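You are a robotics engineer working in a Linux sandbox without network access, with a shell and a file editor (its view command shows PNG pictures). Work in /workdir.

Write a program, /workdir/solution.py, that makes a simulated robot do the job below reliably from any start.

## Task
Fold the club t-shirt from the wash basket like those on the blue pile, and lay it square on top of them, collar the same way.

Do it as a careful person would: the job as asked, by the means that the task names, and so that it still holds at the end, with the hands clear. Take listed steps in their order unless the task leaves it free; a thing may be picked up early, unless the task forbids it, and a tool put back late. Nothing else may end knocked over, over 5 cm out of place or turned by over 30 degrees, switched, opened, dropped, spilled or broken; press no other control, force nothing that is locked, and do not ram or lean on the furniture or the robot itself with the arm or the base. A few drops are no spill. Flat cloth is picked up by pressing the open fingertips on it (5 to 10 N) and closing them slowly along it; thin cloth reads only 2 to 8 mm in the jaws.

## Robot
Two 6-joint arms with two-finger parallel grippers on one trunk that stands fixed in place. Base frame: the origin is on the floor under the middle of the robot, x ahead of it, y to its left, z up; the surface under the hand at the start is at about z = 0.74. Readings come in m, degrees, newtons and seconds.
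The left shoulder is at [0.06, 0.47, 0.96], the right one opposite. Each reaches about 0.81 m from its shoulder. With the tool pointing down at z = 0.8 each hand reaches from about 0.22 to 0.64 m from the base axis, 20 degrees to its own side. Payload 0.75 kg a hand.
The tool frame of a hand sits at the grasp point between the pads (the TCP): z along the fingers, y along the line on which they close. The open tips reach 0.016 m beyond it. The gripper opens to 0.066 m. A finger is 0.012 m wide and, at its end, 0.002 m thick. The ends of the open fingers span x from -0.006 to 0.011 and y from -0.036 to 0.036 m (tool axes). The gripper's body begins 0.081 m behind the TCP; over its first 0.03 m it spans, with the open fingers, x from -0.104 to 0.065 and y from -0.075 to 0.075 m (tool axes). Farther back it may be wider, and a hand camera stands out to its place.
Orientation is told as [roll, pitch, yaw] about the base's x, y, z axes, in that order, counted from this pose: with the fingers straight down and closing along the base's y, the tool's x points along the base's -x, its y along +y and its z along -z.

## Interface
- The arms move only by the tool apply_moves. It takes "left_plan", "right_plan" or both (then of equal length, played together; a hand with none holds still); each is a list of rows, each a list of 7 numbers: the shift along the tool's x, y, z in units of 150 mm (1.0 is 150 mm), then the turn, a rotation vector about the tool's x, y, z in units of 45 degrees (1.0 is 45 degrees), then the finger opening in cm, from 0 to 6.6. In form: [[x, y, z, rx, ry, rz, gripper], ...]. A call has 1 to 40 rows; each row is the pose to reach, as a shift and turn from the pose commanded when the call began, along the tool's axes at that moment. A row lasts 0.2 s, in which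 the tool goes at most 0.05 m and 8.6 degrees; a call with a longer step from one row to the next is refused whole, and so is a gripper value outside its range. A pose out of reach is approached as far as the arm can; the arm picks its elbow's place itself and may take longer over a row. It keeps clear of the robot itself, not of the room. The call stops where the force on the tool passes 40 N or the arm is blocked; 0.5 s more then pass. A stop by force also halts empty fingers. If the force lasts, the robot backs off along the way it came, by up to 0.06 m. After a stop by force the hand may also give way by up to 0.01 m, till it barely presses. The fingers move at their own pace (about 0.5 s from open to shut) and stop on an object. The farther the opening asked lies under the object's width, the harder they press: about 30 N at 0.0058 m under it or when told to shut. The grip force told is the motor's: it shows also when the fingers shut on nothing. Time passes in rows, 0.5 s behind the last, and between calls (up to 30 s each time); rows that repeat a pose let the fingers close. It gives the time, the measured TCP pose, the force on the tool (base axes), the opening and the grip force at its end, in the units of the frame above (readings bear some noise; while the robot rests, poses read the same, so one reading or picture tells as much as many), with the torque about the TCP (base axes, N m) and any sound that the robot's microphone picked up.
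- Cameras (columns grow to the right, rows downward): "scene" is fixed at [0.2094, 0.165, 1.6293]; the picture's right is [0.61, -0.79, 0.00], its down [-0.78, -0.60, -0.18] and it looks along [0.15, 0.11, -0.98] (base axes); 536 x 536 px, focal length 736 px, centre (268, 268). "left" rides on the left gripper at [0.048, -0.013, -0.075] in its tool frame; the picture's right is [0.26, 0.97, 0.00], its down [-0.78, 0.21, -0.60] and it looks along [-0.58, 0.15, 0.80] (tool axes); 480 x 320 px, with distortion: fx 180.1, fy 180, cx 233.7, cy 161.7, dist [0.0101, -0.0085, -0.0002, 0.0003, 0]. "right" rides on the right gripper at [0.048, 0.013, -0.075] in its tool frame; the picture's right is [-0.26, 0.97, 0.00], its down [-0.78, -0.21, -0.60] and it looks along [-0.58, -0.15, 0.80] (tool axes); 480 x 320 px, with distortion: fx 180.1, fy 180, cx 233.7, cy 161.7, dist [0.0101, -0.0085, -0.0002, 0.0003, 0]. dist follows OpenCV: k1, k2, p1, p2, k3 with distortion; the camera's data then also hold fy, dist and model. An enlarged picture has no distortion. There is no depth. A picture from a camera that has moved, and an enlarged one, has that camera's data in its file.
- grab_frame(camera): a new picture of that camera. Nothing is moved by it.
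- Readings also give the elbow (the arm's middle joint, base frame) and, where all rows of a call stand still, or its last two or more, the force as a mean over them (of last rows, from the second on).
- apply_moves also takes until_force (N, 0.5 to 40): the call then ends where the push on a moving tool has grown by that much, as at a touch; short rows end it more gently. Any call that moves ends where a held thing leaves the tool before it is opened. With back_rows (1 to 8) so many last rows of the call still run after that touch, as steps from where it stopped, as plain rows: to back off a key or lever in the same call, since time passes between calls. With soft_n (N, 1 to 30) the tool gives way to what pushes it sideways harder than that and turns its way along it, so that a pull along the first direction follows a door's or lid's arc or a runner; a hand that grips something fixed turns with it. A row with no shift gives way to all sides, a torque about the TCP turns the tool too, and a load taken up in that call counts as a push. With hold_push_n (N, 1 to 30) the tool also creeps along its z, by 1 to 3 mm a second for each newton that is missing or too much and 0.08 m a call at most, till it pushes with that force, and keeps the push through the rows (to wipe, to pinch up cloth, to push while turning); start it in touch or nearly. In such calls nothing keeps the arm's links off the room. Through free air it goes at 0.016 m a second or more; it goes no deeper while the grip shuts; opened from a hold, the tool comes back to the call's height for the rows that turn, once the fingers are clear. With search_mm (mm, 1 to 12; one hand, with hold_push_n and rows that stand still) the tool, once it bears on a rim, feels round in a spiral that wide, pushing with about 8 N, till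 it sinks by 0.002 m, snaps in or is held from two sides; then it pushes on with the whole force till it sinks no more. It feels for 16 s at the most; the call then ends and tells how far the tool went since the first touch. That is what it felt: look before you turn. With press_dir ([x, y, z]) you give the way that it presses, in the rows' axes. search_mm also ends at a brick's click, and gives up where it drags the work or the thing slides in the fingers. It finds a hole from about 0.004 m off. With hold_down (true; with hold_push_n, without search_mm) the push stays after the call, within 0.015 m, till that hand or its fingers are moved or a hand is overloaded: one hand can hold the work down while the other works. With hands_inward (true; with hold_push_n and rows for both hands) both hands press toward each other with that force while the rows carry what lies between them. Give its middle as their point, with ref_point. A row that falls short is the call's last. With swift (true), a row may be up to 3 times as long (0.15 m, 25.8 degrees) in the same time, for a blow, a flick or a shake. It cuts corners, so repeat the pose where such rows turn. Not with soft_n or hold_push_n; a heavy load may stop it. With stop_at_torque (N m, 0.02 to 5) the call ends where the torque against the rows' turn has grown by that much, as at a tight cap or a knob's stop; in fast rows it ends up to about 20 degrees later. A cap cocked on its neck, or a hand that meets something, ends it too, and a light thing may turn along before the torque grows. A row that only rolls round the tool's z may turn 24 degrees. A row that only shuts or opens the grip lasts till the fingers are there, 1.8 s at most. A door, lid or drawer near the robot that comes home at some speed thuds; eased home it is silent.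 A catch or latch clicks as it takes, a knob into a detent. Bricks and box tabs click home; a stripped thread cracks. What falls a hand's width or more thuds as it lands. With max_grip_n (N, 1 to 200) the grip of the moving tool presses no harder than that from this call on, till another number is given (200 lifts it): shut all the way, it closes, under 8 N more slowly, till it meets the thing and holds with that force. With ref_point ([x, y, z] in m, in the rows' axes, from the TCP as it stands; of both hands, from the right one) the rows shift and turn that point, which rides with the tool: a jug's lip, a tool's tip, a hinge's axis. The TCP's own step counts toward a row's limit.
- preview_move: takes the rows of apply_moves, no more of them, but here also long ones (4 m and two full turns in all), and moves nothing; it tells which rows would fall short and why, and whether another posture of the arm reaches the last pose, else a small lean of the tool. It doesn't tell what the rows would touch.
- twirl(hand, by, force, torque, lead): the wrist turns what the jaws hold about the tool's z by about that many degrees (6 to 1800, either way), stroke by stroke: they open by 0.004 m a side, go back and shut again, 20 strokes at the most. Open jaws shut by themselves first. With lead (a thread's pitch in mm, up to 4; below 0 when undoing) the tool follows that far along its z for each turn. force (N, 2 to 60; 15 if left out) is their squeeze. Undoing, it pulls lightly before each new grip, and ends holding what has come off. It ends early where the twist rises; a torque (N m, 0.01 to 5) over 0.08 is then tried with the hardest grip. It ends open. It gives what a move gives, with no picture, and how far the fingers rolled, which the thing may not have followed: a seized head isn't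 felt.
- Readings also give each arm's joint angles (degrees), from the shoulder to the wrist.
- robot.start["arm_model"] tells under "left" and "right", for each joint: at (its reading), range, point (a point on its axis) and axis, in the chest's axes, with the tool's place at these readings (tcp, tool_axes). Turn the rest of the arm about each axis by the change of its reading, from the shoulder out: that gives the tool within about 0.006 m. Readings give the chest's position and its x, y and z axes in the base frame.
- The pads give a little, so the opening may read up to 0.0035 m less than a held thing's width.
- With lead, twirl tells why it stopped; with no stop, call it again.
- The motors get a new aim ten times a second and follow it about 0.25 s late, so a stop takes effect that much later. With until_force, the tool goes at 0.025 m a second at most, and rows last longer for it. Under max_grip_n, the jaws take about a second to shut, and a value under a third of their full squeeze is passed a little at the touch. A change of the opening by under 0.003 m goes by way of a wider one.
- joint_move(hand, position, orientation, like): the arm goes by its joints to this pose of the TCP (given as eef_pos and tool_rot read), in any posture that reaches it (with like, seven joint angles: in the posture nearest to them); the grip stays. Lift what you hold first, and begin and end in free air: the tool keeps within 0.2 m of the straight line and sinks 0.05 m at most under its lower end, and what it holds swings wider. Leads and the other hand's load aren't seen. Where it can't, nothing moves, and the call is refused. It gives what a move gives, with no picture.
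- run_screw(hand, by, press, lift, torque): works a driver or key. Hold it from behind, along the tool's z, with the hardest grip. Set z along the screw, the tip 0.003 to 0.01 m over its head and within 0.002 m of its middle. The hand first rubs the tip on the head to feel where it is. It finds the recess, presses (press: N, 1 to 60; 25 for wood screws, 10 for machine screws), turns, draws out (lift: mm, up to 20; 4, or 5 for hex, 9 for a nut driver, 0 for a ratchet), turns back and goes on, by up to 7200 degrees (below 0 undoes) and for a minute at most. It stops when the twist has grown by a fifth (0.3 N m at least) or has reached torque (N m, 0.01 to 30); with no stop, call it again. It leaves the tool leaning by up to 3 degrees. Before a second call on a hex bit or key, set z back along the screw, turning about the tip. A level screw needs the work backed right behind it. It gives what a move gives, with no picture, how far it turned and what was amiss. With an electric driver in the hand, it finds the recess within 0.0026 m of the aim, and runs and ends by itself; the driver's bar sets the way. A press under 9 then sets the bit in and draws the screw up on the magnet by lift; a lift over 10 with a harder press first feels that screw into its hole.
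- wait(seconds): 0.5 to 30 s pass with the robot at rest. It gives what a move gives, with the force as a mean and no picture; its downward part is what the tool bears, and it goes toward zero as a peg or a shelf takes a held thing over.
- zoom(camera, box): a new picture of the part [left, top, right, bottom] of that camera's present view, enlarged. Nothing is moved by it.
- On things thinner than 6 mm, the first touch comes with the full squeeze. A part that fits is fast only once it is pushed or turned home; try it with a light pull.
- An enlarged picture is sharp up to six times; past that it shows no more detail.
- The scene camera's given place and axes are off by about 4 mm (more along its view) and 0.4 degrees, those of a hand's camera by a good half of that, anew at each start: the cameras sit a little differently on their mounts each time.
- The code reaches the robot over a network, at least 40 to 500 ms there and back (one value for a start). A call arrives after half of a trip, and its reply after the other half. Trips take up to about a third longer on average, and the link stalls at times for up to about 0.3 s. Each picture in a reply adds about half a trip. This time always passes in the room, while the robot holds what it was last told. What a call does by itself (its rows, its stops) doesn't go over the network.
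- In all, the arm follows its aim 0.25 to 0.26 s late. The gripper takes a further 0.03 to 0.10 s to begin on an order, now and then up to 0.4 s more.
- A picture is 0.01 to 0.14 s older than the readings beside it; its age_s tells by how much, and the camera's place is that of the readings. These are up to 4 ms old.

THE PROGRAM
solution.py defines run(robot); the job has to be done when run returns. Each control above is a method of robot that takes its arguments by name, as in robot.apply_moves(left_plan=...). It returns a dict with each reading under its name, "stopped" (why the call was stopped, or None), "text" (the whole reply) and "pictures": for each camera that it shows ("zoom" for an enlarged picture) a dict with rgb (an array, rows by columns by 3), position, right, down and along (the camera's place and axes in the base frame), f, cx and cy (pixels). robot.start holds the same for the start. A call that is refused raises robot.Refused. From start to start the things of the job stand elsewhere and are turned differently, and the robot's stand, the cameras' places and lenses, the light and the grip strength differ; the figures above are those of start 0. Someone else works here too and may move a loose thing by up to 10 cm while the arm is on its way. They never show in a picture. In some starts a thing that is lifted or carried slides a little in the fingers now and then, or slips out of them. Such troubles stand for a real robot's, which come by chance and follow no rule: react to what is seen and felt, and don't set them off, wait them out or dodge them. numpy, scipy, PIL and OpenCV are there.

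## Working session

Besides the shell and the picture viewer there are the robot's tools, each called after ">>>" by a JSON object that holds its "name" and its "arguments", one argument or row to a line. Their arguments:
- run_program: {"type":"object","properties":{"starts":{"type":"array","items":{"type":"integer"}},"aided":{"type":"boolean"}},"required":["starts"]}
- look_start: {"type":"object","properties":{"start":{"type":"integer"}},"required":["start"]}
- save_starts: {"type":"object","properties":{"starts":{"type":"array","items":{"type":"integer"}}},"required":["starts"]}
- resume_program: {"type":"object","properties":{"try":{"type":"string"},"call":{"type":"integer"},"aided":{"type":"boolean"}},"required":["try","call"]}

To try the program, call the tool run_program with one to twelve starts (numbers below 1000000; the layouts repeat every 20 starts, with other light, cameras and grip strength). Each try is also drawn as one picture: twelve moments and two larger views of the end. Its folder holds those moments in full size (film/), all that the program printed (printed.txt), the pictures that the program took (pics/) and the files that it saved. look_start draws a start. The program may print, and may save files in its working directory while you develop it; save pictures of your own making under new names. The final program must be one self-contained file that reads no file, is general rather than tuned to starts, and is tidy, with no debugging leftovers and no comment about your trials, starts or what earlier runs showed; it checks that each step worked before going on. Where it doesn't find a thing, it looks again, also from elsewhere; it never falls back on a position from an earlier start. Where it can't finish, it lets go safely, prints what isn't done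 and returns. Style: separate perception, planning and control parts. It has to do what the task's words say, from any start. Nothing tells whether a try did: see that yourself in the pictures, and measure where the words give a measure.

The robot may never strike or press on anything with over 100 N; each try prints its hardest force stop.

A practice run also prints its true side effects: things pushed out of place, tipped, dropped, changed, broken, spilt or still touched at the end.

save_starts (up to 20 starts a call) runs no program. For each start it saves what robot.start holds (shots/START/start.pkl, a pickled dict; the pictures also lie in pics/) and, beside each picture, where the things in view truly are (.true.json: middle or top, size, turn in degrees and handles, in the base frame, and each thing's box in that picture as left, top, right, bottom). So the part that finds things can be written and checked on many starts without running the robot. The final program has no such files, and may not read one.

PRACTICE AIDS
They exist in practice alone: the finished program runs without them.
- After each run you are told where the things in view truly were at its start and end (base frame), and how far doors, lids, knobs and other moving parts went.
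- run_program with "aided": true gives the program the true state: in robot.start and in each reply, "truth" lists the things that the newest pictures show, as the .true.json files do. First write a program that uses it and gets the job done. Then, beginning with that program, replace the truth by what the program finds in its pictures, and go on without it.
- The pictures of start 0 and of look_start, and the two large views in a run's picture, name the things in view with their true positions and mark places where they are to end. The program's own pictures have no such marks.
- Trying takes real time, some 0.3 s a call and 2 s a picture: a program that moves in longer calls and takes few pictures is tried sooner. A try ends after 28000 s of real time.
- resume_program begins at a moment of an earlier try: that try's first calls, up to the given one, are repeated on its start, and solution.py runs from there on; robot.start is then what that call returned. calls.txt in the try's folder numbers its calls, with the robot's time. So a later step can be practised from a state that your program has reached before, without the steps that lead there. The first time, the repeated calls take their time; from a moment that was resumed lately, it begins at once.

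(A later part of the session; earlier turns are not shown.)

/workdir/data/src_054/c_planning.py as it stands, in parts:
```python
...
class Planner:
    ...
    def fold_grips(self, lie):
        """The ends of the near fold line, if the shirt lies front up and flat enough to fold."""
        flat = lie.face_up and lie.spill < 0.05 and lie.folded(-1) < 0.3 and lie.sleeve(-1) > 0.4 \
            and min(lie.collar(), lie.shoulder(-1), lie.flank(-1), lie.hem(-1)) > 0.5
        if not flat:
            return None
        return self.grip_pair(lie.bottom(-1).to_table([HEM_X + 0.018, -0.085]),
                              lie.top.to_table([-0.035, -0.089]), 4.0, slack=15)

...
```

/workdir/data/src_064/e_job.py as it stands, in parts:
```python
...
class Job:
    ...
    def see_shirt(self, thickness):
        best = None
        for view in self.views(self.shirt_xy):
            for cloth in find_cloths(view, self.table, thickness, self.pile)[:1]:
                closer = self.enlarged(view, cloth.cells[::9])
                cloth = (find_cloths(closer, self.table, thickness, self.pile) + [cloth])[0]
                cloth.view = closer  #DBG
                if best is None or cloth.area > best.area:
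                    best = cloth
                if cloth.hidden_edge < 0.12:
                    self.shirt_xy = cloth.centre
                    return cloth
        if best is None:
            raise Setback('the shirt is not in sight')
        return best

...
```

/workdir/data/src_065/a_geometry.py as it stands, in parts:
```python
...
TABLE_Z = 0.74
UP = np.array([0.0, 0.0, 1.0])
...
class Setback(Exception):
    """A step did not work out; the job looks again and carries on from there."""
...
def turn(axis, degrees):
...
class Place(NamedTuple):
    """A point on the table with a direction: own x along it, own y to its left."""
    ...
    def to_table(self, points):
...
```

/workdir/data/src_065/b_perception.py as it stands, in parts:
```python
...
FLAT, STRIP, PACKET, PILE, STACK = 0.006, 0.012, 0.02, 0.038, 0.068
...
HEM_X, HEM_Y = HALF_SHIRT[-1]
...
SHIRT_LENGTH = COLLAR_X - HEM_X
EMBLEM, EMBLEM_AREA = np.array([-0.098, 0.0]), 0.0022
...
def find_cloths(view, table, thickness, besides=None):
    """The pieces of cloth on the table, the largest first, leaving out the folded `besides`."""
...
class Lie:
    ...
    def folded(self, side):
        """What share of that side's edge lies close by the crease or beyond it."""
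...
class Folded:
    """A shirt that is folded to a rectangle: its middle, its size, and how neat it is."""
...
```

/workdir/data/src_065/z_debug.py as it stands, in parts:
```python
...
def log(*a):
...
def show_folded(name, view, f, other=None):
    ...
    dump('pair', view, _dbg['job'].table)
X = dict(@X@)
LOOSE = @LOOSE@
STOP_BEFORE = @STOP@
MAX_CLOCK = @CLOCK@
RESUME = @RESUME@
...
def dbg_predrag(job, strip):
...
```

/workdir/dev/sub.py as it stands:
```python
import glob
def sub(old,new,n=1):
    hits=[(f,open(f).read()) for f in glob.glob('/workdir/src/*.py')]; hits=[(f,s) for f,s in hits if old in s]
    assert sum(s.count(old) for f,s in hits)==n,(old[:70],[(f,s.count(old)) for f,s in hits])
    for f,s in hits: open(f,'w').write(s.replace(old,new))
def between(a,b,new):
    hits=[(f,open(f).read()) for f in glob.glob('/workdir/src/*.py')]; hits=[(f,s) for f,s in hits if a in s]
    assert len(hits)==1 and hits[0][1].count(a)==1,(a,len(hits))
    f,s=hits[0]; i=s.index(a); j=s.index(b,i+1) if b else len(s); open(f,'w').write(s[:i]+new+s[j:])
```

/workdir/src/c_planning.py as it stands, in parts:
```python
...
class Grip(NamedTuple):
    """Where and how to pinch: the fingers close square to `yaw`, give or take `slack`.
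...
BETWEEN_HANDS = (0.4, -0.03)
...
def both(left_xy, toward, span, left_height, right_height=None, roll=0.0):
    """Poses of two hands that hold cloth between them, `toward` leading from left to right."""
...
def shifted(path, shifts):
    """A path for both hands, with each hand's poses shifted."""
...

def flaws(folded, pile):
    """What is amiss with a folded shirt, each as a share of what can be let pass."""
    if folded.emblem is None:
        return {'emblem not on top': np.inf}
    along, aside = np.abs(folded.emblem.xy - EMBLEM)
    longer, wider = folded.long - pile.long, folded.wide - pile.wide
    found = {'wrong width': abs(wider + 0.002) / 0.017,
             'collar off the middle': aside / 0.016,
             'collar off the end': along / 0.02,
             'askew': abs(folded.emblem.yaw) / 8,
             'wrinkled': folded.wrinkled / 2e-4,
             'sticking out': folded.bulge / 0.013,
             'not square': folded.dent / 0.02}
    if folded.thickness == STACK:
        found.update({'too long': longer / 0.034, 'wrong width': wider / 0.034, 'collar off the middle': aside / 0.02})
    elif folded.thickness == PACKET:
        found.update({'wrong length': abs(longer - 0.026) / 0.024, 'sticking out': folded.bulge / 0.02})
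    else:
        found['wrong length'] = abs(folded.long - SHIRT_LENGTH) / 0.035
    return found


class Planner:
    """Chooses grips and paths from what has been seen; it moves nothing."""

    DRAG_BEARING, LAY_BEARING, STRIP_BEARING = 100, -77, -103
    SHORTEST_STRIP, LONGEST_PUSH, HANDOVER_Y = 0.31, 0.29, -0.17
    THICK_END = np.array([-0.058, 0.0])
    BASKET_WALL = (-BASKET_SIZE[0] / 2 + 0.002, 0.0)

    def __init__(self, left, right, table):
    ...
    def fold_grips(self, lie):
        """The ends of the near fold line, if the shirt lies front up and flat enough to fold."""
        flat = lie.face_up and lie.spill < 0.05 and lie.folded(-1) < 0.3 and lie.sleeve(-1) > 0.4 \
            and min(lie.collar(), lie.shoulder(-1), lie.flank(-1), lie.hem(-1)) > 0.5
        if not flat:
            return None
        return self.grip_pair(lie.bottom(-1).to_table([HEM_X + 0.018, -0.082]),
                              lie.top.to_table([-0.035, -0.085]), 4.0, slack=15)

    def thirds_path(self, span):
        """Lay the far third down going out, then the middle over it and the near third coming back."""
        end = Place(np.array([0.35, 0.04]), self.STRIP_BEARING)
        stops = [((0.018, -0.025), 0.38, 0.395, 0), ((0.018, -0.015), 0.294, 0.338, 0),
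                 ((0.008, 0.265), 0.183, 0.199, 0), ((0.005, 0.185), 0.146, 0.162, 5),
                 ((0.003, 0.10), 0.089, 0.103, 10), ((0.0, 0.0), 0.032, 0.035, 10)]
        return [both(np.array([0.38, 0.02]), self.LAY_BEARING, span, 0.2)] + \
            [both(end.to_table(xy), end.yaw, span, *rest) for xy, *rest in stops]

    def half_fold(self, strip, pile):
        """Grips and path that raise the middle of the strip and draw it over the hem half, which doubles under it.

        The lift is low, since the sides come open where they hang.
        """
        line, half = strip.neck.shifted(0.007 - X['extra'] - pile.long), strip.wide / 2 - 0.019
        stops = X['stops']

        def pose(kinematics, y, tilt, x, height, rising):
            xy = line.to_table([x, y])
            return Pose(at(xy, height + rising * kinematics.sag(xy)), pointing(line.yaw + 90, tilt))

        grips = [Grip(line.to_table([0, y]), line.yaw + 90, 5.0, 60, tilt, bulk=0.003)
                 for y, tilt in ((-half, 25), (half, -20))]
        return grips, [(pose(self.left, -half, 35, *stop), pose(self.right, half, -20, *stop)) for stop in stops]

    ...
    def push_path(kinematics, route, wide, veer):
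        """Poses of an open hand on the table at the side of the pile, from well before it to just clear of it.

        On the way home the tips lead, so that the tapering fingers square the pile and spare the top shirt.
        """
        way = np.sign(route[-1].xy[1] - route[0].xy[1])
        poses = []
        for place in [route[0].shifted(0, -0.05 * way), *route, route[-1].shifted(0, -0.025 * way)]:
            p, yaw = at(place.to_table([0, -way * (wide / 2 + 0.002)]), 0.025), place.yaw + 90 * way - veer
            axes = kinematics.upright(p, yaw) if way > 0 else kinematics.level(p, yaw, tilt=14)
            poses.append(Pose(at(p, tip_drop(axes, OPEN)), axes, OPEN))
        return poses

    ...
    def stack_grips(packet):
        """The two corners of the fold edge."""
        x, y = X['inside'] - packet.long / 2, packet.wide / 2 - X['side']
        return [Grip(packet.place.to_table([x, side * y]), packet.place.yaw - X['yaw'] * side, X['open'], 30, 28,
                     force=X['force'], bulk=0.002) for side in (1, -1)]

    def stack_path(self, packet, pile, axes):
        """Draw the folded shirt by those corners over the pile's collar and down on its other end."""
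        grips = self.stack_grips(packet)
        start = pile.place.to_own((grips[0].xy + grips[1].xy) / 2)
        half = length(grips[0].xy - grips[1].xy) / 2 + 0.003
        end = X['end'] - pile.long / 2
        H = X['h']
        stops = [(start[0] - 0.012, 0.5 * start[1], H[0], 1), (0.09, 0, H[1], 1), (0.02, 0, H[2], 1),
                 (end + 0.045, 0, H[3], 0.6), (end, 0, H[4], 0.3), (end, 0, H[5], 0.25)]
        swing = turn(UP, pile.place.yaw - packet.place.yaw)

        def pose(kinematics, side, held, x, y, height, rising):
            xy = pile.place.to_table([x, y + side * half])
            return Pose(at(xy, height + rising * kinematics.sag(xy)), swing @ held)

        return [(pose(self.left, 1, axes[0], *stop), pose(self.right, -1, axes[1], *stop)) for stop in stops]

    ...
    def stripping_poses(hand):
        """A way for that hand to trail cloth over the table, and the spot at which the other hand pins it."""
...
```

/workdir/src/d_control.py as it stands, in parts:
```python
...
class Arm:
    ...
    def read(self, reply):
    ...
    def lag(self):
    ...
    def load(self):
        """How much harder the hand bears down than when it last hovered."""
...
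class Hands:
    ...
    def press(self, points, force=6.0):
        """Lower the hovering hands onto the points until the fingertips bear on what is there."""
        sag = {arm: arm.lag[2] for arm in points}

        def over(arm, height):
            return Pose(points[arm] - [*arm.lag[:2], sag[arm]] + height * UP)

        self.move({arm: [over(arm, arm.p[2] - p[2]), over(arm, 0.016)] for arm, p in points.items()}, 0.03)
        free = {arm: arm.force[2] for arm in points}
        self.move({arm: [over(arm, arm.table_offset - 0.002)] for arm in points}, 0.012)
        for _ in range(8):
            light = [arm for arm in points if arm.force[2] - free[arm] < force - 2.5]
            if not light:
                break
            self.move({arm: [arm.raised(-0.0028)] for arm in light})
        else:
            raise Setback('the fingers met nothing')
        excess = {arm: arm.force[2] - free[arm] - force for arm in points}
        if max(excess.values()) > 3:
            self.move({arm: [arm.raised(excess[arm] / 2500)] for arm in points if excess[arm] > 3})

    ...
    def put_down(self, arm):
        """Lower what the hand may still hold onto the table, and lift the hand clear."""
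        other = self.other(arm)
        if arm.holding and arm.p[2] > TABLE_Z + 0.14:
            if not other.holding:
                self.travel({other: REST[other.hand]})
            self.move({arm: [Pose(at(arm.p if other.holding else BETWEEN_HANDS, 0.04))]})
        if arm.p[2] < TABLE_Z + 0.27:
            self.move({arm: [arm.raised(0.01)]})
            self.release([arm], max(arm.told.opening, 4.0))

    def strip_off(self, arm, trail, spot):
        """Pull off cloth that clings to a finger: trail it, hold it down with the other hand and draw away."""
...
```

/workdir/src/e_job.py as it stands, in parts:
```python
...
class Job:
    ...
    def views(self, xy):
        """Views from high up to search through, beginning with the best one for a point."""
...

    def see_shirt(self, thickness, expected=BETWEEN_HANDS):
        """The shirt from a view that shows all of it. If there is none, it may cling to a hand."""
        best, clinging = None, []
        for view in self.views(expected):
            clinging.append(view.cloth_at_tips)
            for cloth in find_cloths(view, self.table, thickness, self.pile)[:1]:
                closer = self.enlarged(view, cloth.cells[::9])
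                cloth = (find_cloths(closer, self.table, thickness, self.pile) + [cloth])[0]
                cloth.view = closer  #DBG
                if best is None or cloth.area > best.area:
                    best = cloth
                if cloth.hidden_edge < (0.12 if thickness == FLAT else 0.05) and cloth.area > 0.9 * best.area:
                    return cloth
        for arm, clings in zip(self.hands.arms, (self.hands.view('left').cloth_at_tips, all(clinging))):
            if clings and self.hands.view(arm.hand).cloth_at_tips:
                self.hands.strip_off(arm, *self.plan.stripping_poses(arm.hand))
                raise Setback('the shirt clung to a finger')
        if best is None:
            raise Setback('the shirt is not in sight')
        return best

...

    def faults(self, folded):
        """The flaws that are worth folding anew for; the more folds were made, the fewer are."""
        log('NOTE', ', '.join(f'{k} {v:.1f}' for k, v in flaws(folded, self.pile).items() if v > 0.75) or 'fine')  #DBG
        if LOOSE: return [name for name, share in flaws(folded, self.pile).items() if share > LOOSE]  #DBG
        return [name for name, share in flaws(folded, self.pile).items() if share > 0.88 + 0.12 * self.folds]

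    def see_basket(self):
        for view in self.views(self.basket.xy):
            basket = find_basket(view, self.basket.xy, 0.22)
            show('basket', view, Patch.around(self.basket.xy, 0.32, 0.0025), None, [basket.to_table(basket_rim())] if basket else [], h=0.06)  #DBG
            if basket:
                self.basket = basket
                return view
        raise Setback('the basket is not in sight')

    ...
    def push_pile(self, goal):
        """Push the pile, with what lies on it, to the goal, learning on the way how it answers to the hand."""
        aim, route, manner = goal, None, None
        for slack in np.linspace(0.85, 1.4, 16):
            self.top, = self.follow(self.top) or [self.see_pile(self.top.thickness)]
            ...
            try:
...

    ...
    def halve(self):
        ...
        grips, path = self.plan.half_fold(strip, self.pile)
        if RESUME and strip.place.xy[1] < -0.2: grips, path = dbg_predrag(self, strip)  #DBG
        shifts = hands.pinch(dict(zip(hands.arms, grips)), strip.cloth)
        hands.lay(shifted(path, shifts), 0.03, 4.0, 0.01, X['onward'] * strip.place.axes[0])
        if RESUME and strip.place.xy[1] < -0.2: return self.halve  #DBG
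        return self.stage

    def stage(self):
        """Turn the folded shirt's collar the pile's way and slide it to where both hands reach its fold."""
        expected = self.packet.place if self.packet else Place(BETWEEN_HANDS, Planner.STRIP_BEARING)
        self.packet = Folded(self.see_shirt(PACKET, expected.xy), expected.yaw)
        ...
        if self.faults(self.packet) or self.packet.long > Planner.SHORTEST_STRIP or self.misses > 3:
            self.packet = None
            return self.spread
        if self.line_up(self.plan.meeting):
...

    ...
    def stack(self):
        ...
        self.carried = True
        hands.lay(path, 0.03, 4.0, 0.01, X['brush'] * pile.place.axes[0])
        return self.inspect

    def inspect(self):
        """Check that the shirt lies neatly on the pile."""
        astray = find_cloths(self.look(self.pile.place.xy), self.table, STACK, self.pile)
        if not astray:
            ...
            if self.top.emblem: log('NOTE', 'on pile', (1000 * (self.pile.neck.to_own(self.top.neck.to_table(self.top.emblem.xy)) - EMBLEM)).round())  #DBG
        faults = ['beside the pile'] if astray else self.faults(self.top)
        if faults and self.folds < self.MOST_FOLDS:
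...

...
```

```bash
cd /workdir && grep -H "^FOLDED |top" runs/*/log.txt | sed -E 's/runs\/(.*)\/log.txt:FOLDED \|top/\1/; s/TRUE.* top/ top/; s/box.*//' | cut -c1-140; echo; grep -H "^FOLDED |packet" runs/06[3-9]*/log.txt | sed -E 's/runs\/(.*)\/log.txt:FOLDED \|packet/\1/; s/TRUE.* top/ top/; s/box.*//' | cut -c1-140;  grep -H "^FOLDED |strip" runs/06[3-9]*/log.txt runs/05[4-7]*/log.txt | sed -E 's/runs\/(.*)\/log.txt:FOLDED \|strip/\1/; s/TRUE.* top/ top/; s/box.*//' | cut -c1-140
```

```text
048_start142 [ 0.423 -0.876] 6.1|L 0.261 W 0.184 b 0.018 d 0.020|em [-0.011 -0.02 ]  top 0.824
048_start143 [ 0.392 -0.822] 2.3|L 0.245 W 0.178 b 0.028 d 0.016|em [-0.028  0.003]  top 0.827
048_start144 [ 0.372 -0.779] -1.0|L 0.238 W 0.188 b 0.021 d 0.015|em [-0.001  0.015]  top 0.829
048_start148 [ 0.372 -0.635] 2.1|L 0.218 W 0.199 b 0.016 d 0.015|em [-0.004  0.01 ]  top 0.82
048_start150 [ 0.406 -0.667] 3.1|L 0.237 W 0.199 b 0.017 d 0.023|em [-0.001  0.012]  top 0.832
053_start164 [ 0.38  -0.767] 1.2|L 0.221 W 0.170 b 0.011 d 0.010|em [0.002 0.011]  top 0.822
054_start181 [ 0.384 -0.645] 0.2|L 0.226 W 0.184 b 0.006 d 0.006|em [-0.005 -0.001]  top 0.827
054_start182 [ 0.426 -0.894] 7.9|L 0.213 W 0.209 b 0.014 d 0.053|em [-0.003 -0.024]  top 0.831
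054_start185 [ 0.386 -0.726] 5.6|L 0.222 W 0.192 b 0.009 d 0.017|em [-0.006 -0.002]  top 0.828
054_start186 [ 0.422 -0.833] -2.1|L 0.213 W 0.179 b 0.008 d 0.006|em [0.002 0.001]  top 0.829
056_start202 [ 0.425 -0.882] 0.9|L 0.214 W 0.165 b 0.002 d 0.009|em [5 4] 0 wr 0.0  top 0.779 
056_start203 [ 0.389 -0.838] 1.6|L 0.229 W 0.168 b 0.004 d 0.008|em [-10   3] -1 wr 0.2  top 0.81 
056_start204 [ 0.389 -0.766] 0.9|L 0.216 W 0.168 b 0.003 d 0.010|em [3 3] 1 wr 0.0  top 0.795 
056_start208 [ 0.378 -0.633] 0.7|L 0.218 W 0.173 b 0.002 d 0.011|em [2 1] 1 wr 0.0  top 0.78 
057_start222 [ 0.434 -0.895] -5.8|L 0.248 W 0.174 b 0.009 d 0.012|em [-17 -26] -8 wr 10.7  top 0.841 
057_start223 [ 0.377 -0.833] -1.4|L 0.215 W 0.179 b 0.009 d 0.006|em [  0 -14] 5 wr 0.1  top 0.824 
057_start227 [ 0.427 -0.885] -5.2|L 0.222 W 0.177 b 0.018 d 0.010|em [ -6 -10] -11 wr 8.4  top 0.833 
057_start238 [ 0.419 -0.897] -6.5|L 0.248 W 0.172 b 0.019 d 0.011|em [  7 -30] -1 wr 3.0  top 0.834 
058_start222 [ 0.409 -0.883] 17.0|L 0.264 W 0.208 b 0.027 d 0.037|em [  5 -10] -11 wr 7.7  top 0.82 
059_start222 [ 0.41  -0.895] -6.9|L 0.269 W 0.169 b 0.018 d 0.017|em [ -1 -22] -6 wr 1.5  top 0.827 
063_start223 [ 0.357 -0.048] -0.6|L 0.226 W 0.197 b 0.009 d 0.015|em [7 6] 5 wr 2.5  top 0.817 
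063_start223 [ 0.383 -0.797] 1.3|L 0.226 W 0.188 b 0.002 d 0.009|em [  5 -15] 2 wr 3.8  top 0.819 
065_start262 [ 0.392 -0.056] 0.8|L 0.100 W 0.184 b 0.028 d 0.006|em [  3 -12] 0 wr 0.0  top 0.819 
065_start264 [ 0.332 -0.061] -3.0|L 0.222 W 0.175 b 0.011 d 0.008|em [ 8 11] 0 wr 0.0  top 0.814 
065_start270 [ 0.34  -0.048] -3.1|L 0.210 W 0.178 b 0.005 d 0.010|em [6 7] 1 wr 0.0  top 0.815 
065_start270 [ 0.426 -0.676] -2.5|L 0.225 W 0.175 b 0.008 d 0.005|em [-2  7] -2 wr 0.0  top 0.812 
065_start273 [ 0.344 -0.046] -1.4|L 0.214 W 0.174 b 0.008 d 0.010|em [10  0] 1 wr 0.0  top 0.818 
065_start273 [ 0.427 -0.797] -0.4|L 0.226 W 0.176 b 0.006 d 0.015|em [ 6 -4] 2 wr 0.0  top 0.817 
066_start281 [ 0.352 -0.06 ] 2.7|L 0.235 W 0.184 b 0.010 d 0.011|em [13 -9] 7 wr 1.0  top 0.815 
066_start281 [ 0.379 -0.642] -0.6|L 0.234 W 0.182 b 0.007 d 0.009|em [  9 -11] 4 wr 3.4  top 0.816 
066_start287 [ 0.359 -0.054] -0.7|L 0.223 W 0.174 b 0.009 d 0.007|em [ 6 15] 3 wr 0.0  top 0.816 
066_start287 [ 0.439 -0.917] 1.5|L 0.230 W 0.178 b 0.008 d 0.008|em [ 1 12] 1 wr 0.5  top 0.815 
066_start292 [ 0.37  -0.016] -4.6|L 0.233 W 0.171 b 0.006 d 0.007|em [20  2] 2 wr 0.2  top 0.82 
066_start298 [ 0.367 -0.032] -3.5|L 0.225 W 0.192 b 0.006 d 0.012|em [11 -4] 7 wr 0.0  top 0.819 
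066_start298 [ 0.445 -0.911] 2.7|L 0.226 W 0.189 b 0.003 d 0.008|em [ 10 -10] 2 wr 0.7  top 0.818 

063_start223 [ 0.397 -0.055] -103.0|L 0.249 W 0.175 b 0.014 d 0.005|em [ 0 -4] 4 wr 0.0  top 0.776 
063_start223 [ 0.634 -0.026] -1.7|L 0.237 W 0.175 b 0.015 d 0.007|em [ 7 -4] 1 wr 0.0  top 0.776 
064_start244 [ 0.409 -0.07 ] -102.7|L 0.271 W 0.168 b 0.010 d 0.009|em [-3  8] 2 wr 0.0  top 0.778 
064_start244 [ 0.595 -0.048] -6.9|L 0.137 W 0.170 b 0.006 d 0.011|em None wr 0.0  top 0.78 
064_start255 [ 0.413 -0.085] -101.8|L 0.272 W 0.171 b 0.014 d 0.007|em [-12  -8] 9 wr 0.0  top 0.785 
064_start255 [ 0.653 -0.07 ] -27.1|L 0.252 W 0.174 b 0.008 d 0.022|em [ 6 -3] 10 wr 0.0  top 0.784 
065_start262 [ 0.406 -0.082] -99.8|L 0.244 W 0.173 b 0.006 d 0.005|em [ -4 -14] 1 wr 0.0  top 0.78 
065_start262 [ 0.629 -0.058] -0.6|L 0.233 W 0.175 b 0.008 d 0.009|em [  8 -20] -2 wr 0.0  top 0.78 
065_start264 [ 0.403 -0.072] -102.5|L 0.251 W 0.172 b 0.005 d 0.007|em [-4  7] 0 wr 0.0  top 0.777 
065_start264 [ 0.595 -0.054] -1.6|L 0.243 W 0.170 b 0.009 d 0.013|em [ 6 -1] -7 wr 0.0  top 0.774 
065_start269 [ 0.414 -0.089] -101.0|L 0.249 W 0.178 b 0.015 d 0.004|em [-3 -7] 2 wr 0.0  top 0.78 
065_start269 [ 0.633 -0.056] -0.3|L 0.235 W 0.176 b 0.017 d 0.009|em [ 7 -9] 0 wr 0.0  top 0.783 
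065_start270 [ 0.402 -0.082] -104.1|L 0.243 W 0.173 b 0.015 d 0.006|em [-3  4] 2 wr 0.0  top 0.782 
065_start270 [ 0.61  -0.054] -2.6|L 0.227 W 0.171 b 0.017 d 0.014|em [15  1] -5 wr 1.2  top 0.784 
065_start273 [ 0.403 -0.079] -101.6|L 0.250 W 0.173 b 0.004 d 0.005|em [-1 -1] 2 wr 0.0  top 0.779 
065_start273 [ 0.623 -0.052] -1.8|L 0.230 W 0.172 b 0.007 d 0.010|em [ 9 -2] 2 wr 0.0  top 0.781 
066_start281 [ 0.403 -0.076] -101.2|L 0.256 W 0.182 b 0.012 d 0.003|em [-6 -6] 1 wr 0.0  top 0.78 
066_start281 [ 0.63  -0.055] 1.5|L 0.248 W 0.180 b 0.009 d 0.012|em [ 4 -6] 10 wr 0.0  top 0.782 
066_start283 [ 0.402 -0.097] -102.8|L 0.252 W 0.180 b 0.004 d 0.006|em [-2  3] 2 wr 0.0  top 0.778 
066_start283 [ 0.639 -0.035] -1.5|L 0.237 W 0.177 b 0.004 d 0.007|em [11  7] 12 wr 0.0  top 0.777 
066_start287 [ 0.399 -0.095] -101.1|L 0.245 W 0.177 b 0.006 d 0.007|em [-4  9] 1 wr 0.0  top 0.777 
066_start287 [ 0.616 -0.054] -1.4|L 0.236 W 0.174 b 0.005 d 0.008|em [5 9] -2 wr 0.0  top 0.775 
066_start292 [ 0.403 -0.065] -102.5|L 0.266 W 0.171 b 0.006 d 0.005|em [0 3] -1 wr 0.0  top 0.783 
066_start292 [ 0.643 -0.031] -2.0|L 0.252 W 0.172 b 0.003 d 0.014|em [10  0] -2 wr 0.4  top 0.782 
066_start298 [ 0.412 -0.07 ] -106.7|L 0.257 W 0.184 b 0.012 d 0.005|em [ -2 -12] 3 wr 0.0  top 0.781 
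066_start298 [ 0.651 -0.049] -1.8|L 0.246 W 0.181 b 0.015 d 0.009|em [  7 -10] 5 wr 0.0  top 0.781 
063_start223 [ 0.366 -0.214] -100.2|L 0.438 W 0.173 b 0.004 d 0.010|em [ 1 -3] 2 wr 0.0  top 0.761 
063_start223 [ 0.367 -0.152] -102.5|L 0.430 W 0.174 b 0.005 d 0.013|em [-1 -4] -1 wr 0.0  top 0.766 
064_start244 [ 0.38  -0.165] -102.0|L 0.438 W 0.163 b 0.006 d 0.009|em [-2  9] 2 wr 0.0  top 0.763 
064_start255 [ 0.385 -0.173] -103.6|L 0.431 W 0.168 b 0.008 d 0.023|em [ -8 -10] 4 wr 0.0  top 0.777 
065_start262 [ 0.381 -0.177] -101.1|L 0.435 W 0.168 b 0.008 d 0.008|em [ -4 -14] 1 wr 0.0  top 0.766 
065_start264 [ 0.371 -0.173] -103.0|L 0.438 W 0.161 b 0.007 d 0.008|em [-3  7] -0 wr 0.0  top 0.762 
065_start269 [ 0.388 -0.184] -103.5|L 0.442 W 0.174 b 0.004 d 0.004|em [-3 -8] 1 wr 0.0  top 0.762 
065_start270 [ 0.38  -0.172] -101.6|L 0.434 W 0.168 b 0.004 d 0.008|em [-1  3] 0 wr 0.0  top 0.763 
065_start273 [ 0.374 -0.171] -102.2|L 0.435 W 0.165 b 0.009 d 0.011|em [-2 -2] -0 wr 0.0  top 0.763 
066_start281 [ 0.373 -0.171] -101.6|L 0.440 W 0.180 b 0.010 d 0.006|em [-8 -3] 1 wr 0.0  top 0.769 
066_start283 [ 0.38  -0.183] -103.4|L 0.439 W 0.173 b 0.008 d 0.007|em [-2  5] 9 wr 0.1  top 0.767 
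066_start287 [ 0.378 -0.18 ] -101.7|L 0.434 W 0.170 b 0.005 d 0.009|em [-2  8] -1 wr 0.0  top 0.76 
066_start292 [ 0.373 -0.171] -102.7|L 0.434 W 0.170 b 0.005 d 0.010|em [0 6] 0 wr 0.0  top 0.762 
066_start298 [ 0.388 -0.173] -104.7|L 0.434 W 0.183 b 0.007 d 0.008|em [-2 -7] 4 wr 0.0  top 0.764 
054_start181 [ 0.409 -0.156] -104.5|L 0.435 W 0.181 b 0.005 d 0.010|em [-0.003  0.002]  top 0.763
054_start182 [ 0.412 -0.17 ] -104.9|L 0.436 W 0.201 b 0.011 d 0.008|em [-0.007 -0.015]  top 0.765
054_start185 [ 0.42  -0.159] -106.4|L 0.435 W 0.195 b 0.012 d 0.007|em [-0.001  0.007]  top 0.765
054_start186 [ 0.401 -0.148] -105.7|L 0.439 W 0.181 b 0.007 d 0.011|em [-0.006  0.004]  top 0.762
055_start181 [ 0.379 -0.215] -98.8|L 0.441 W 0.171 b 0.004 d 0.009|em [-0.003  0.006]  top 0.763
055_start181 [ 0.388 -0.144] -98.9|L 0.352 W 0.173 b 0.003 d 0.006|em [-0.005  0.006]  top 0.777
056_start202 [ 0.373 -0.224] -98.9|L 0.435 W 0.174 b 0.003 d 0.003|em [0 7] 4 wr 0.0  top 0.764 
056_start202 [ 0.385 -0.148] -98.2|L 0.350 W 0.174 b 0.005 d 0.007|em [-4  7] 4 wr 0.0  top 0.772 
056_start203 [ 0.369 -0.207] -103.0|L 0.449 W 0.185 b 0.007 d 0.021|em [-12   5] 17 wr 1.2  top 0.771 
056_start203 [ 0.361 -0.218] -100.4|L 0.435 W 0.180 b 0.006 d 0.019|em [-7 -1] 2 wr 0.0  top 0.771 
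056_start203 [ 0.384 -0.139] -100.0|L 0.362 W 0.183 b 0.006 d 0.018|em [-11   2] 5 wr 0.0  top 0.783 
056_start204 [ 0.387 -0.203] -99.7|L 0.432 W 0.164 b 0.006 d 0.008|em [2 8] 7 wr 1.8  top 0.768 
056_start204 [ 0.404 -0.12 ] -99.4|L 0.362 W 0.166 b 0.008 d 0.013|em [-3 10] 7 wr 1.6  top 0.78 
056_start208 [ 0.37  -0.216] -100.4|L 0.436 W 0.171 b 0.009 d 0.009|em [-5 10] 7 wr 0.2  top 0.767 
056_start208 [ 0.385 -0.13 ] -102.0|L 0.357 W 0.172 b 0.013 d 0.013|em [-8 13] 7 wr 0.0  top 0.783 
057_start220 [ 0.373 -0.209] -98.4|L 0.433 W 0.176 b 0.007 d 0.007|em [ 0 -4] 2 wr 0.0  top 0.763 
057_start220 [ 0.385 -0.134] -101.1|L 0.366 W 0.180 b 0.007 d 0.014|em [-5 -4] 2 wr 0.0  top 0.786 
057_start222 [ 0.359 -0.218] -98.4|L 0.437 W 0.166 b 0.003 d 0.007|em [-2 -2] 0 wr 0.0  top 0.765 
057_start222 [ 0.38  -0.139] -97.8|L 0.355 W 0.169 b 0.005 d 0.005|em [-5 -2] 1 wr 0.0  top 0.783 
057_start223 [ 0.367 -0.213] -100.1|L 0.439 W 0.174 b 0.004 d 0.010|em [ 1 -4] 1 wr 0.0  top 0.761 
057_start223 [ 0.389 -0.127] -101.3|L 0.374 W 0.176 b 0.002 d 0.019|em [-1 -3] 3 wr 0.0  top 0.787 
057_start227 [ 0.374 -0.211] -96.7|L 0.432 W 0.172 b 0.007 d 0.012|em [-1  8] 2 wr 0.0  top 0.763 
057_start227 [ 0.385 -0.143] -96.6|L 0.348 W 0.176 b 0.006 d 0.008|em [-4  7] 2 wr 0.0  top 0.776 
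057_start238 [ 0.366 -0.222] -98.7|L 0.433 W 0.178 b 0.003 d 0.012|em [ 2 -4] 1 wr 0.0  top 0.762 
057_start238 [ 0.38  -0.145] -97.0|L 0.347 W 0.179 b 0.008 d 0.012|em [ 0 -3] 2 wr 0.0  top 0.78 
```

View /workdir/runs/066_start287/film.png

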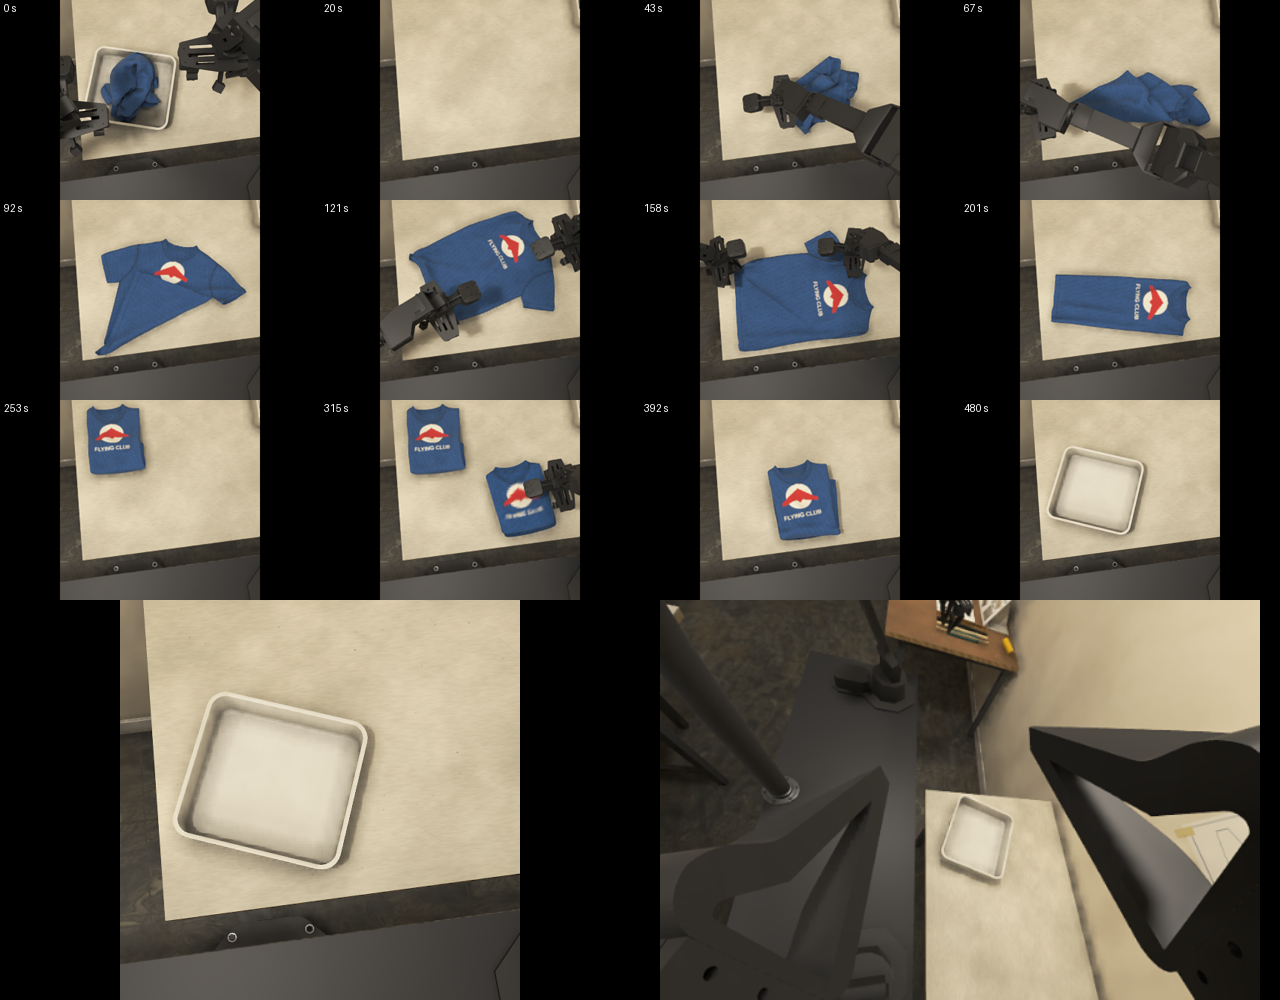

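```bash
cd /workdir && python3 - <<'E'
import pickle,glob,json
for f in sorted(glob.glob('runs/06[356]*/d*_top.pkl')):
    t=pickle.load(open(f,'rb'))['truth']
    print(f[5:],{k:v for k,v in t.items() if k not in('name','own_corners','box','boxes')})
for f in sorted(glob.glob('runs/066_start287/pics/*.true.json'))[:3]+glob.glob('shots/0/pics/*.true.json'):
    for t in json.load(open(f))['things']:
        if 'fold' in t['name']: print(t)
E
```

```text
063_start223/d024_top.pkl {'centre': [0.348, -0.042, 0.794], 'corners': [[0.263, -0.135, 0.787], [0.463, -0.124, 0.795], [0.454, 0.05, 0.798], [0.249, 0.042, 0.793]], 'top_z': 0.817, 'lies_open': 0.28, 'neck': [0.463, -0.035, 0.783]}
063_start223/d044_top.pkl {'centre': [0.368, -0.812, 0.794], 'corners': [[0.283, -0.905, 0.788], [0.485, -0.893, 0.794], [0.473, -0.72, 0.803], [0.266, -0.729, 0.802]], 'top_z': 0.819, 'lies_open': 0.27, 'neck': [0.484, -0.805, 0.783]}
065_start262/d036_top.pkl {'centre': [0.316, -0.049, 0.793], 'corners': [[0.223, -0.138, 0.784], [0.438, -0.131, 0.792], [0.414, 0.054, 0.791], [0.217, 0.034, 0.793]], 'top_z': 0.819, 'lies_open': 0.28, 'neck': [0.438, -0.052, 0.783]}
065_start264/d033_top.pkl {'centre': [0.325, -0.05, 0.793], 'corners': [[0.438, -0.142, 0.788], [0.447, 0.044, 0.787], [0.236, 0.04, 0.8], [0.21, -0.122, 0.78]], 'top_z': 0.814, 'lies_open': 0.3, 'neck': [0.453, -0.042, 0.783]}
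065_start270/d048_top.pkl {'centre': [0.323, -0.043, 0.793], 'corners': [[0.431, -0.132, 0.799], [0.443, 0.044, 0.794], [0.229, 0.046, 0.788], [0.222, -0.127, 0.788]], 'top_z': 0.815, 'lies_open': 0.28, 'neck': [0.443, -0.034, 0.783]}
065_start270/d056_top.pkl {'centre': [0.409, -0.686, 0.793], 'corners': [[0.515, -0.777, 0.799], [0.532, -0.602, 0.794], [0.317, -0.594, 0.782], [0.306, -0.767, 0.785]], 'top_z': 0.812, 'lies_open': 0.29, 'neck': [0.529, -0.68, 0.783]}
065_start273/d044_top.pkl {'centre': [0.329, -0.046, 0.793], 'corners': [[0.228, -0.138, 0.789], [0.444, -0.134, 0.792], [0.44, 0.052, 0.788], [0.232, 0.036, 0.803]], 'top_z': 0.818, 'lies_open': 0.27, 'neck': [0.451, -0.047, 0.783]}
065_start273/d054_top.pkl {'centre': [0.413, -0.799, 0.793], 'corners': [[0.312, -0.892, 0.788], [0.531, -0.885, 0.792], [0.524, -0.701, 0.789], [0.314, -0.719, 0.801]], 'top_z': 0.817, 'lies_open': 0.28, 'neck': [0.536, -0.798, 0.783]}
066_start281/d039_top.pkl {'centre': [0.354, -0.061, 0.793], 'corners': [[0.265, -0.16, 0.796], [0.482, -0.139, 0.788], [0.449, 0.046, 0.781], [0.249, 0.02, 0.8]], 'top_z': 0.815, 'lies_open': 0.31, 'neck': [0.476, -0.061, 0.774]}
066_start281/d044_top.pkl {'centre': [0.37, -0.646, 0.793], 'corners': [[0.273, -0.736, 0.796], [0.491, -0.736, 0.788], [0.475, -0.549, 0.784], [0.273, -0.556, 0.799]], 'top_z': 0.816, 'lies_open': 0.3, 'neck': [0.492, -0.657, 0.773]}
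066_start287/d034_top.pkl {'centre': [0.349, -0.047, 0.793], 'corners': [[0.241, -0.134, 0.798], [0.462, -0.134, 0.791], [0.466, 0.053, 0.793], [0.254, 0.042, 0.794]], 'top_z': 0.816, 'lies_open': 0.29, 'neck': [0.473, -0.024, 0.783]}
066_start287/d040_top.pkl {'centre': [0.425, -0.907, 0.793], 'corners': [[0.317, -0.996, 0.797], [0.54, -0.992, 0.792], [0.54, -0.806, 0.792], [0.328, -0.82, 0.794]], 'top_z': 0.815, 'lies_open': 0.3, 'neck': [0.548, -0.882, 0.783]}
066_start292/d037_top.pkl {'centre': [0.363, -0.022, 0.793], 'corners': [[0.487, -0.116, 0.782], [0.502, 0.06, 0.789], [0.264, 0.065, 0.81], [0.247, -0.095, 0.799]], 'top_z': 0.82, 'lies_open': 0.31, 'neck': [0.496, -0.029, 0.771]}
066_start298/d027_top.pkl {'centre': [0.348, -0.034, 0.791], 'corners': [[0.242, -0.124, 0.791], [0.469, -0.12, 0.788], [0.458, 0.065, 0.786], [0.254, 0.07, 0.796]], 'top_z': 0.819, 'lies_open': 0.31, 'neck': [0.473, -0.035, 0.779]}
066_start298/d033_top.pkl {'centre': [0.425, -0.909, 0.791], 'corners': [[0.324, -1.007, 0.788], [0.551, -0.988, 0.784], [0.528, -0.805, 0.786], [0.324, -0.81, 0.796]], 'top_z': 0.818, 'lies_open': 0.31, 'neck': [0.55, -0.903, 0.778]}
```

```bash
cd /workdir/dev && cp -r ../src ../data/src_066 && cat > /tmp/p.py <<'E'
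from sub import *
sub("""        free = {arm: arm.force[2] for arm in points}
""","""        free = {arm: arm.force[2] for arm in points}
        sag = {arm: min(sag[arm], arm.lag[2]) for arm in points}
""")
sub("""        way = np.sign(route[-1].xy[1] - route[0].xy[1])
        poses = []
""","""        way = np.sign(route[-1].xy[1] - route[0].xy[1])
        contact, poses = -wide / 2 - 0.005 if way > 0 else wide / 2 + 0.014, []
""")
sub("place.to_table([0, -way * (wide / 2 + 0.002)])","place.to_table([0, contact])")
sub("route[0].shifted(0, -0.05 * way)","route[0].shifted(0, -0.042 * way)")
sub("[HEM_X + 0.018, -0.082]","[HEM_X + 0.018, -0.085]")
sub("[-0.035, -0.085]","[-0.035, -0.087]")
between("        stops = [((0.018, -0.025)","        return [both(np.array([0.38, 0.02])","""        stops = [((0.018, -0.025), 0.38, 0.395, 0), ((0.018, -0.015), 0.297, 0.340, 0),
                 ((0.008, 0.265), 0.189, 0.203, 0), ((0.005, 0.185), 0.151, 0.166, 5),
                 ((0.003, 0.10), 0.092, 0.105, 10), ((0.0, 0.0), 0.032, 0.035, 10)]
""")
sub("""0.007 - X['extra'] - pile.long""","-0.017 - pile.long")
sub("""        stops = X['stops']
""","""        stops = [(0, 0.07, 1), (-0.015, 0.115, 1), (-0.065, 0.11, 0.8),
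                 (-0.115, 0.085, 0.5), (-0.15, 0.055, 0.3), (-0.165, 0.04, 0.3)]
""")
sub("X['onward']","-0.03"); sub("X['brush']","-0.012")
between("        x, y = X['inside']","    def stack_path","""        x, y = 0.024 - packet.long / 2, packet.wide / 2 - 0.022
        return [Grip(packet.place.to_table([x, side * y]), packet.place.yaw - 70 * side, 4.0, 30, 28,
                     force=7.0, bulk=0.002) for side in (1, -1)]

""")
between("        end = X['end']","        swing = turn(UP, pile.place.yaw","""        end = 0.017 - pile.long / 2
        stops = [(start[0] - 0.012, 0.5 * start[1], 0.10, 1), (0.09, 0, 0.125, 1), (0.02, 0, 0.125, 1),
                 (end + 0.045, 0, 0.11, 0.6), (end, 0, 0.085, 0.3), (end, 0, 0.072, 0.25)]
""")
sub("X = dict(@X@)\n","")
between("def flaws(folded, pile)","class Planner",'''def flaws(folded, pile):
    """What is amiss with a folded shirt, each as a share of what can be let pass."""
    if folded.emblem is None:
        return {'emblem not on top': np.inf}
    stage = (STRIP, PACKET, STACK).index(folded.thickness)
    along, aside = folded.emblem.xy - EMBLEM
    long = (SHIRT_LENGTH, pile.long + 0.024, pile.long)[stage]
    errors_and_limits = {'wrong length': (folded.long - long, (0.035, 0.024, 0.028)),
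                         'wrong width': (folded.wide - pile.wide - 0.002, (0.017, 0.017, 0.026)),
                         'collar off the middle': (aside, (0.014, 0.016, 0.02)),
                         'collar off the end': (along, (0.02, 0.02, 0.028)),
                         'askew': (folded.emblem.yaw, (9, 9, 11)),
                         'wrinkled': (folded.wrinkled, (2e-4, 2e-4, 5e-4)),
                         'sticking out': (folded.bulge, (0.013, 0.02, 0.015)),
                         'not square': (folded.dent, (0.02, 0.02, 0.02))}
    return {name: abs(error) / limits[stage] for name, (error, limits) in errors_and_limits.items()}


''')
between("    def faults(self, folded)","    def see_basket",'''    def faults(self, folded, passed_before=False):
        """The flaws that are worth folding anew for; the more folds were made, the fewer are."""
        limit = (0.92 + 0.08 * self.folds) * (1.7 if passed_before else 1.0)
        log('NOTE', ', '.join(f'{k} {v:.1f}' for k, v in flaws(folded, self.pile).items() if v > 0.75) or 'fine')  #DBG
        return [name for name, share in flaws(folded, self.pile).items() if share > limit]

''')
sub("LOOSE = @LOOSE@\n","")
between("        expected = self.packet.place if self.packet else","            self.packet = None\n            return self.spread",'''        slid = self.packet is not None
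        expected = self.packet.place if slid else Place(BETWEEN_HANDS, Planner.STRIP_BEARING)
        self.packet = Folded(self.see_shirt(PACKET, expected.xy), expected.yaw)
        show_folded('packet', self.packet.cloth.view, self.packet)  #DBG
        if self.faults(self.packet, slid) or self.packet.long > Planner.SHORTEST_STRIP or self.misses > 3:
''')
sub("self.faults(self.top)","self.faults(self.top, not self.pile_away)")
sub("for slack in np.linspace(0.85, 1.4, 16):","for slack in np.minimum(np.linspace(0.9, 1.5, 16) + 0.25 * self.misses, 1.6):")
E
python3 -c "exec(open('/tmp/p.py').read())"; cd ..; python3 dev/build.py clock=900 && python3 -W ignore dev/mock2.py 12 0 | grep -v close; head -c 1500 runs/066_start287/calls.txt; ls runs/066_start287 | grep -v "^d0"; du -sh runs; df -h /workdir | tail -1
```

```text
2053 lines
12 state 8 time 384 basket [0.007 0.004] pile [0.001 0.012] 0 slip 0.016
0 state 8 time 334 basket [0.001 0.001] pile [-0.003  0.025] 2 slip 0.016
1 0.8 s joint_move
2 1.6 s joint_move
3 4.5 s apply_moves
4 4.6 s grab_frame
5 5.9 s apply_moves
6 7.1 s wait
7 7.1 s grab_frame
8 7.3 s zoom
9 11.3 s apply_moves
10 12.3 s apply_moves
11 12.3 s grab_frame
12 14.6 s apply_moves
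13 20.0 s apply_moves
14 21.8 s apply_moves
15 25.7 s apply_moves
16 26.8 s wait
17 26.9 s grab_frame
18 27.8 s apply_moves
19 28.9 s wait
20 29.0 s grab_frame
21 29.2 s zoom
22 31.9 s apply_moves
23 32.9 s apply_moves
24 35.8 s apply_moves
25 37.2 s apply_moves
26 39.4 s apply_moves
27 43.4 s apply_moves
28 45.3 s apply_moves
29 48.1 s apply_moves
30 49.4 s wait
31 49.5 s grab_frame
32 49.7 s zoom
33 52.3 s apply_moves
34 53.2 s apply_moves
35 53.3 s grab_frame
36 54.3 s apply_moves
37 55.3 s apply_moves
38 56.7 s apply_moves
39 58.3 s apply_moves
40 60.8 s apply_moves
41 65.4 s apply_moves
42 67.4 s apply_moves
43 70.2 s apply_moves
44 71.3 s wait
45 71.4 s grab_frame
46 71.6 s zoom
47 74.9 s apply_moves
48 75.8 s apply_moves
49 75.9 s grab_frame
50 76.0 s grab_frame
51 77.0 s apply_moves
52 78.0 s apply_moves
53 79.0 s apply_moves
54 79.9 s apply_moves
55 83.3 s apply_moves
56 86.7 s apply_moves
57 88.8 s apply_moves
58 92.2 s apply_moves
59 93.4 s wait
60 93.4 s grab_frame
61 93.7 s zoom
62 97.5 s apply_moves
63 98.5 s apply_moves
64 98.6 s grab_frame
65 98.7 s grab_frame
66 99.7 s apply_moves
67 100.7 s apply_moves
68 102.3 s apply_moves
69 105.8 s apply_moves
70 110.2 s apply_moves
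71 113.1 s apply_moves
72 116.3 s apply_moves
73 117.4 s wait
74 calls.txt
film
film.png
log.txt
pics
printed.txt
solution.py
states.pkl
2.6G	runs
/dev/vda        252G  4.6G   77G   6% /
```

```bash
cd /workdir/dev && cat > /tmp/p.py <<'E'
from sub import *
sub("""        best, clinging = None, []
        for view in self.views(expected):
            clinging.append(view.cloth_at_tips)
""","""        best = None
        for view in self.views(expected):
""")
between("        for arm, clings in zip(","        if best is None:\n            raise Setback('the shirt is not in sight')","        self.check_fingers()\n")
sub("""    def see_shirt(self,""",'''    def check_fingers(self):
        """Strip off the shirt if it clings to a finger: then it shows there wherever the hand goes."""
        hands = self.hands
        in_all_views = all(view.cloth_at_tips for view in self.views(BETWEEN_HANDS))
        for arm in hands.arms if in_all_views else [hands.left]:
            if hands.view(arm.hand).cloth_at_tips:
                hands.strip_off(arm, *self.plan.stripping_poses(arm.hand))
                raise Setback('the shirt clung to a finger')

    def see_shirt(self,''')
sub("""        astray = find_cloths(""","""        self.check_fingers()
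        astray = find_cloths(""")
sub("arm.holding and arm.p[2] > TABLE_Z + 0.14","arm.holding and arm.p[2] > TABLE_Z + 0.17")
sub("BETWEEN_HANDS, 0.04))]})","BETWEEN_HANDS, 0.07))]})")
sub("""        if RESUME and strip.place.xy[1] < -0.2: grips, path = dbg_predrag(self, strip)  #DBG\n""","")
sub("""        if RESUME and strip.place.xy[1] < -0.2: return self.halve  #DBG\n""","")
E
python3 -c "exec(open('/tmp/p.py').read())"; cd ..; python3 dev/build.py clock=1000 && BAD=1 python3 -W ignore dev/mock2.py 12 0 | grep -v close
```

```text
2057 lines
12 state 8 time 721 basket [0.007 0.004] pile [0.003 0.012] 1 slip 0.016
0 state 8 time 614 basket [0.001 0.001] pile [0.002 0.02 ] 1 slip 0.016
```

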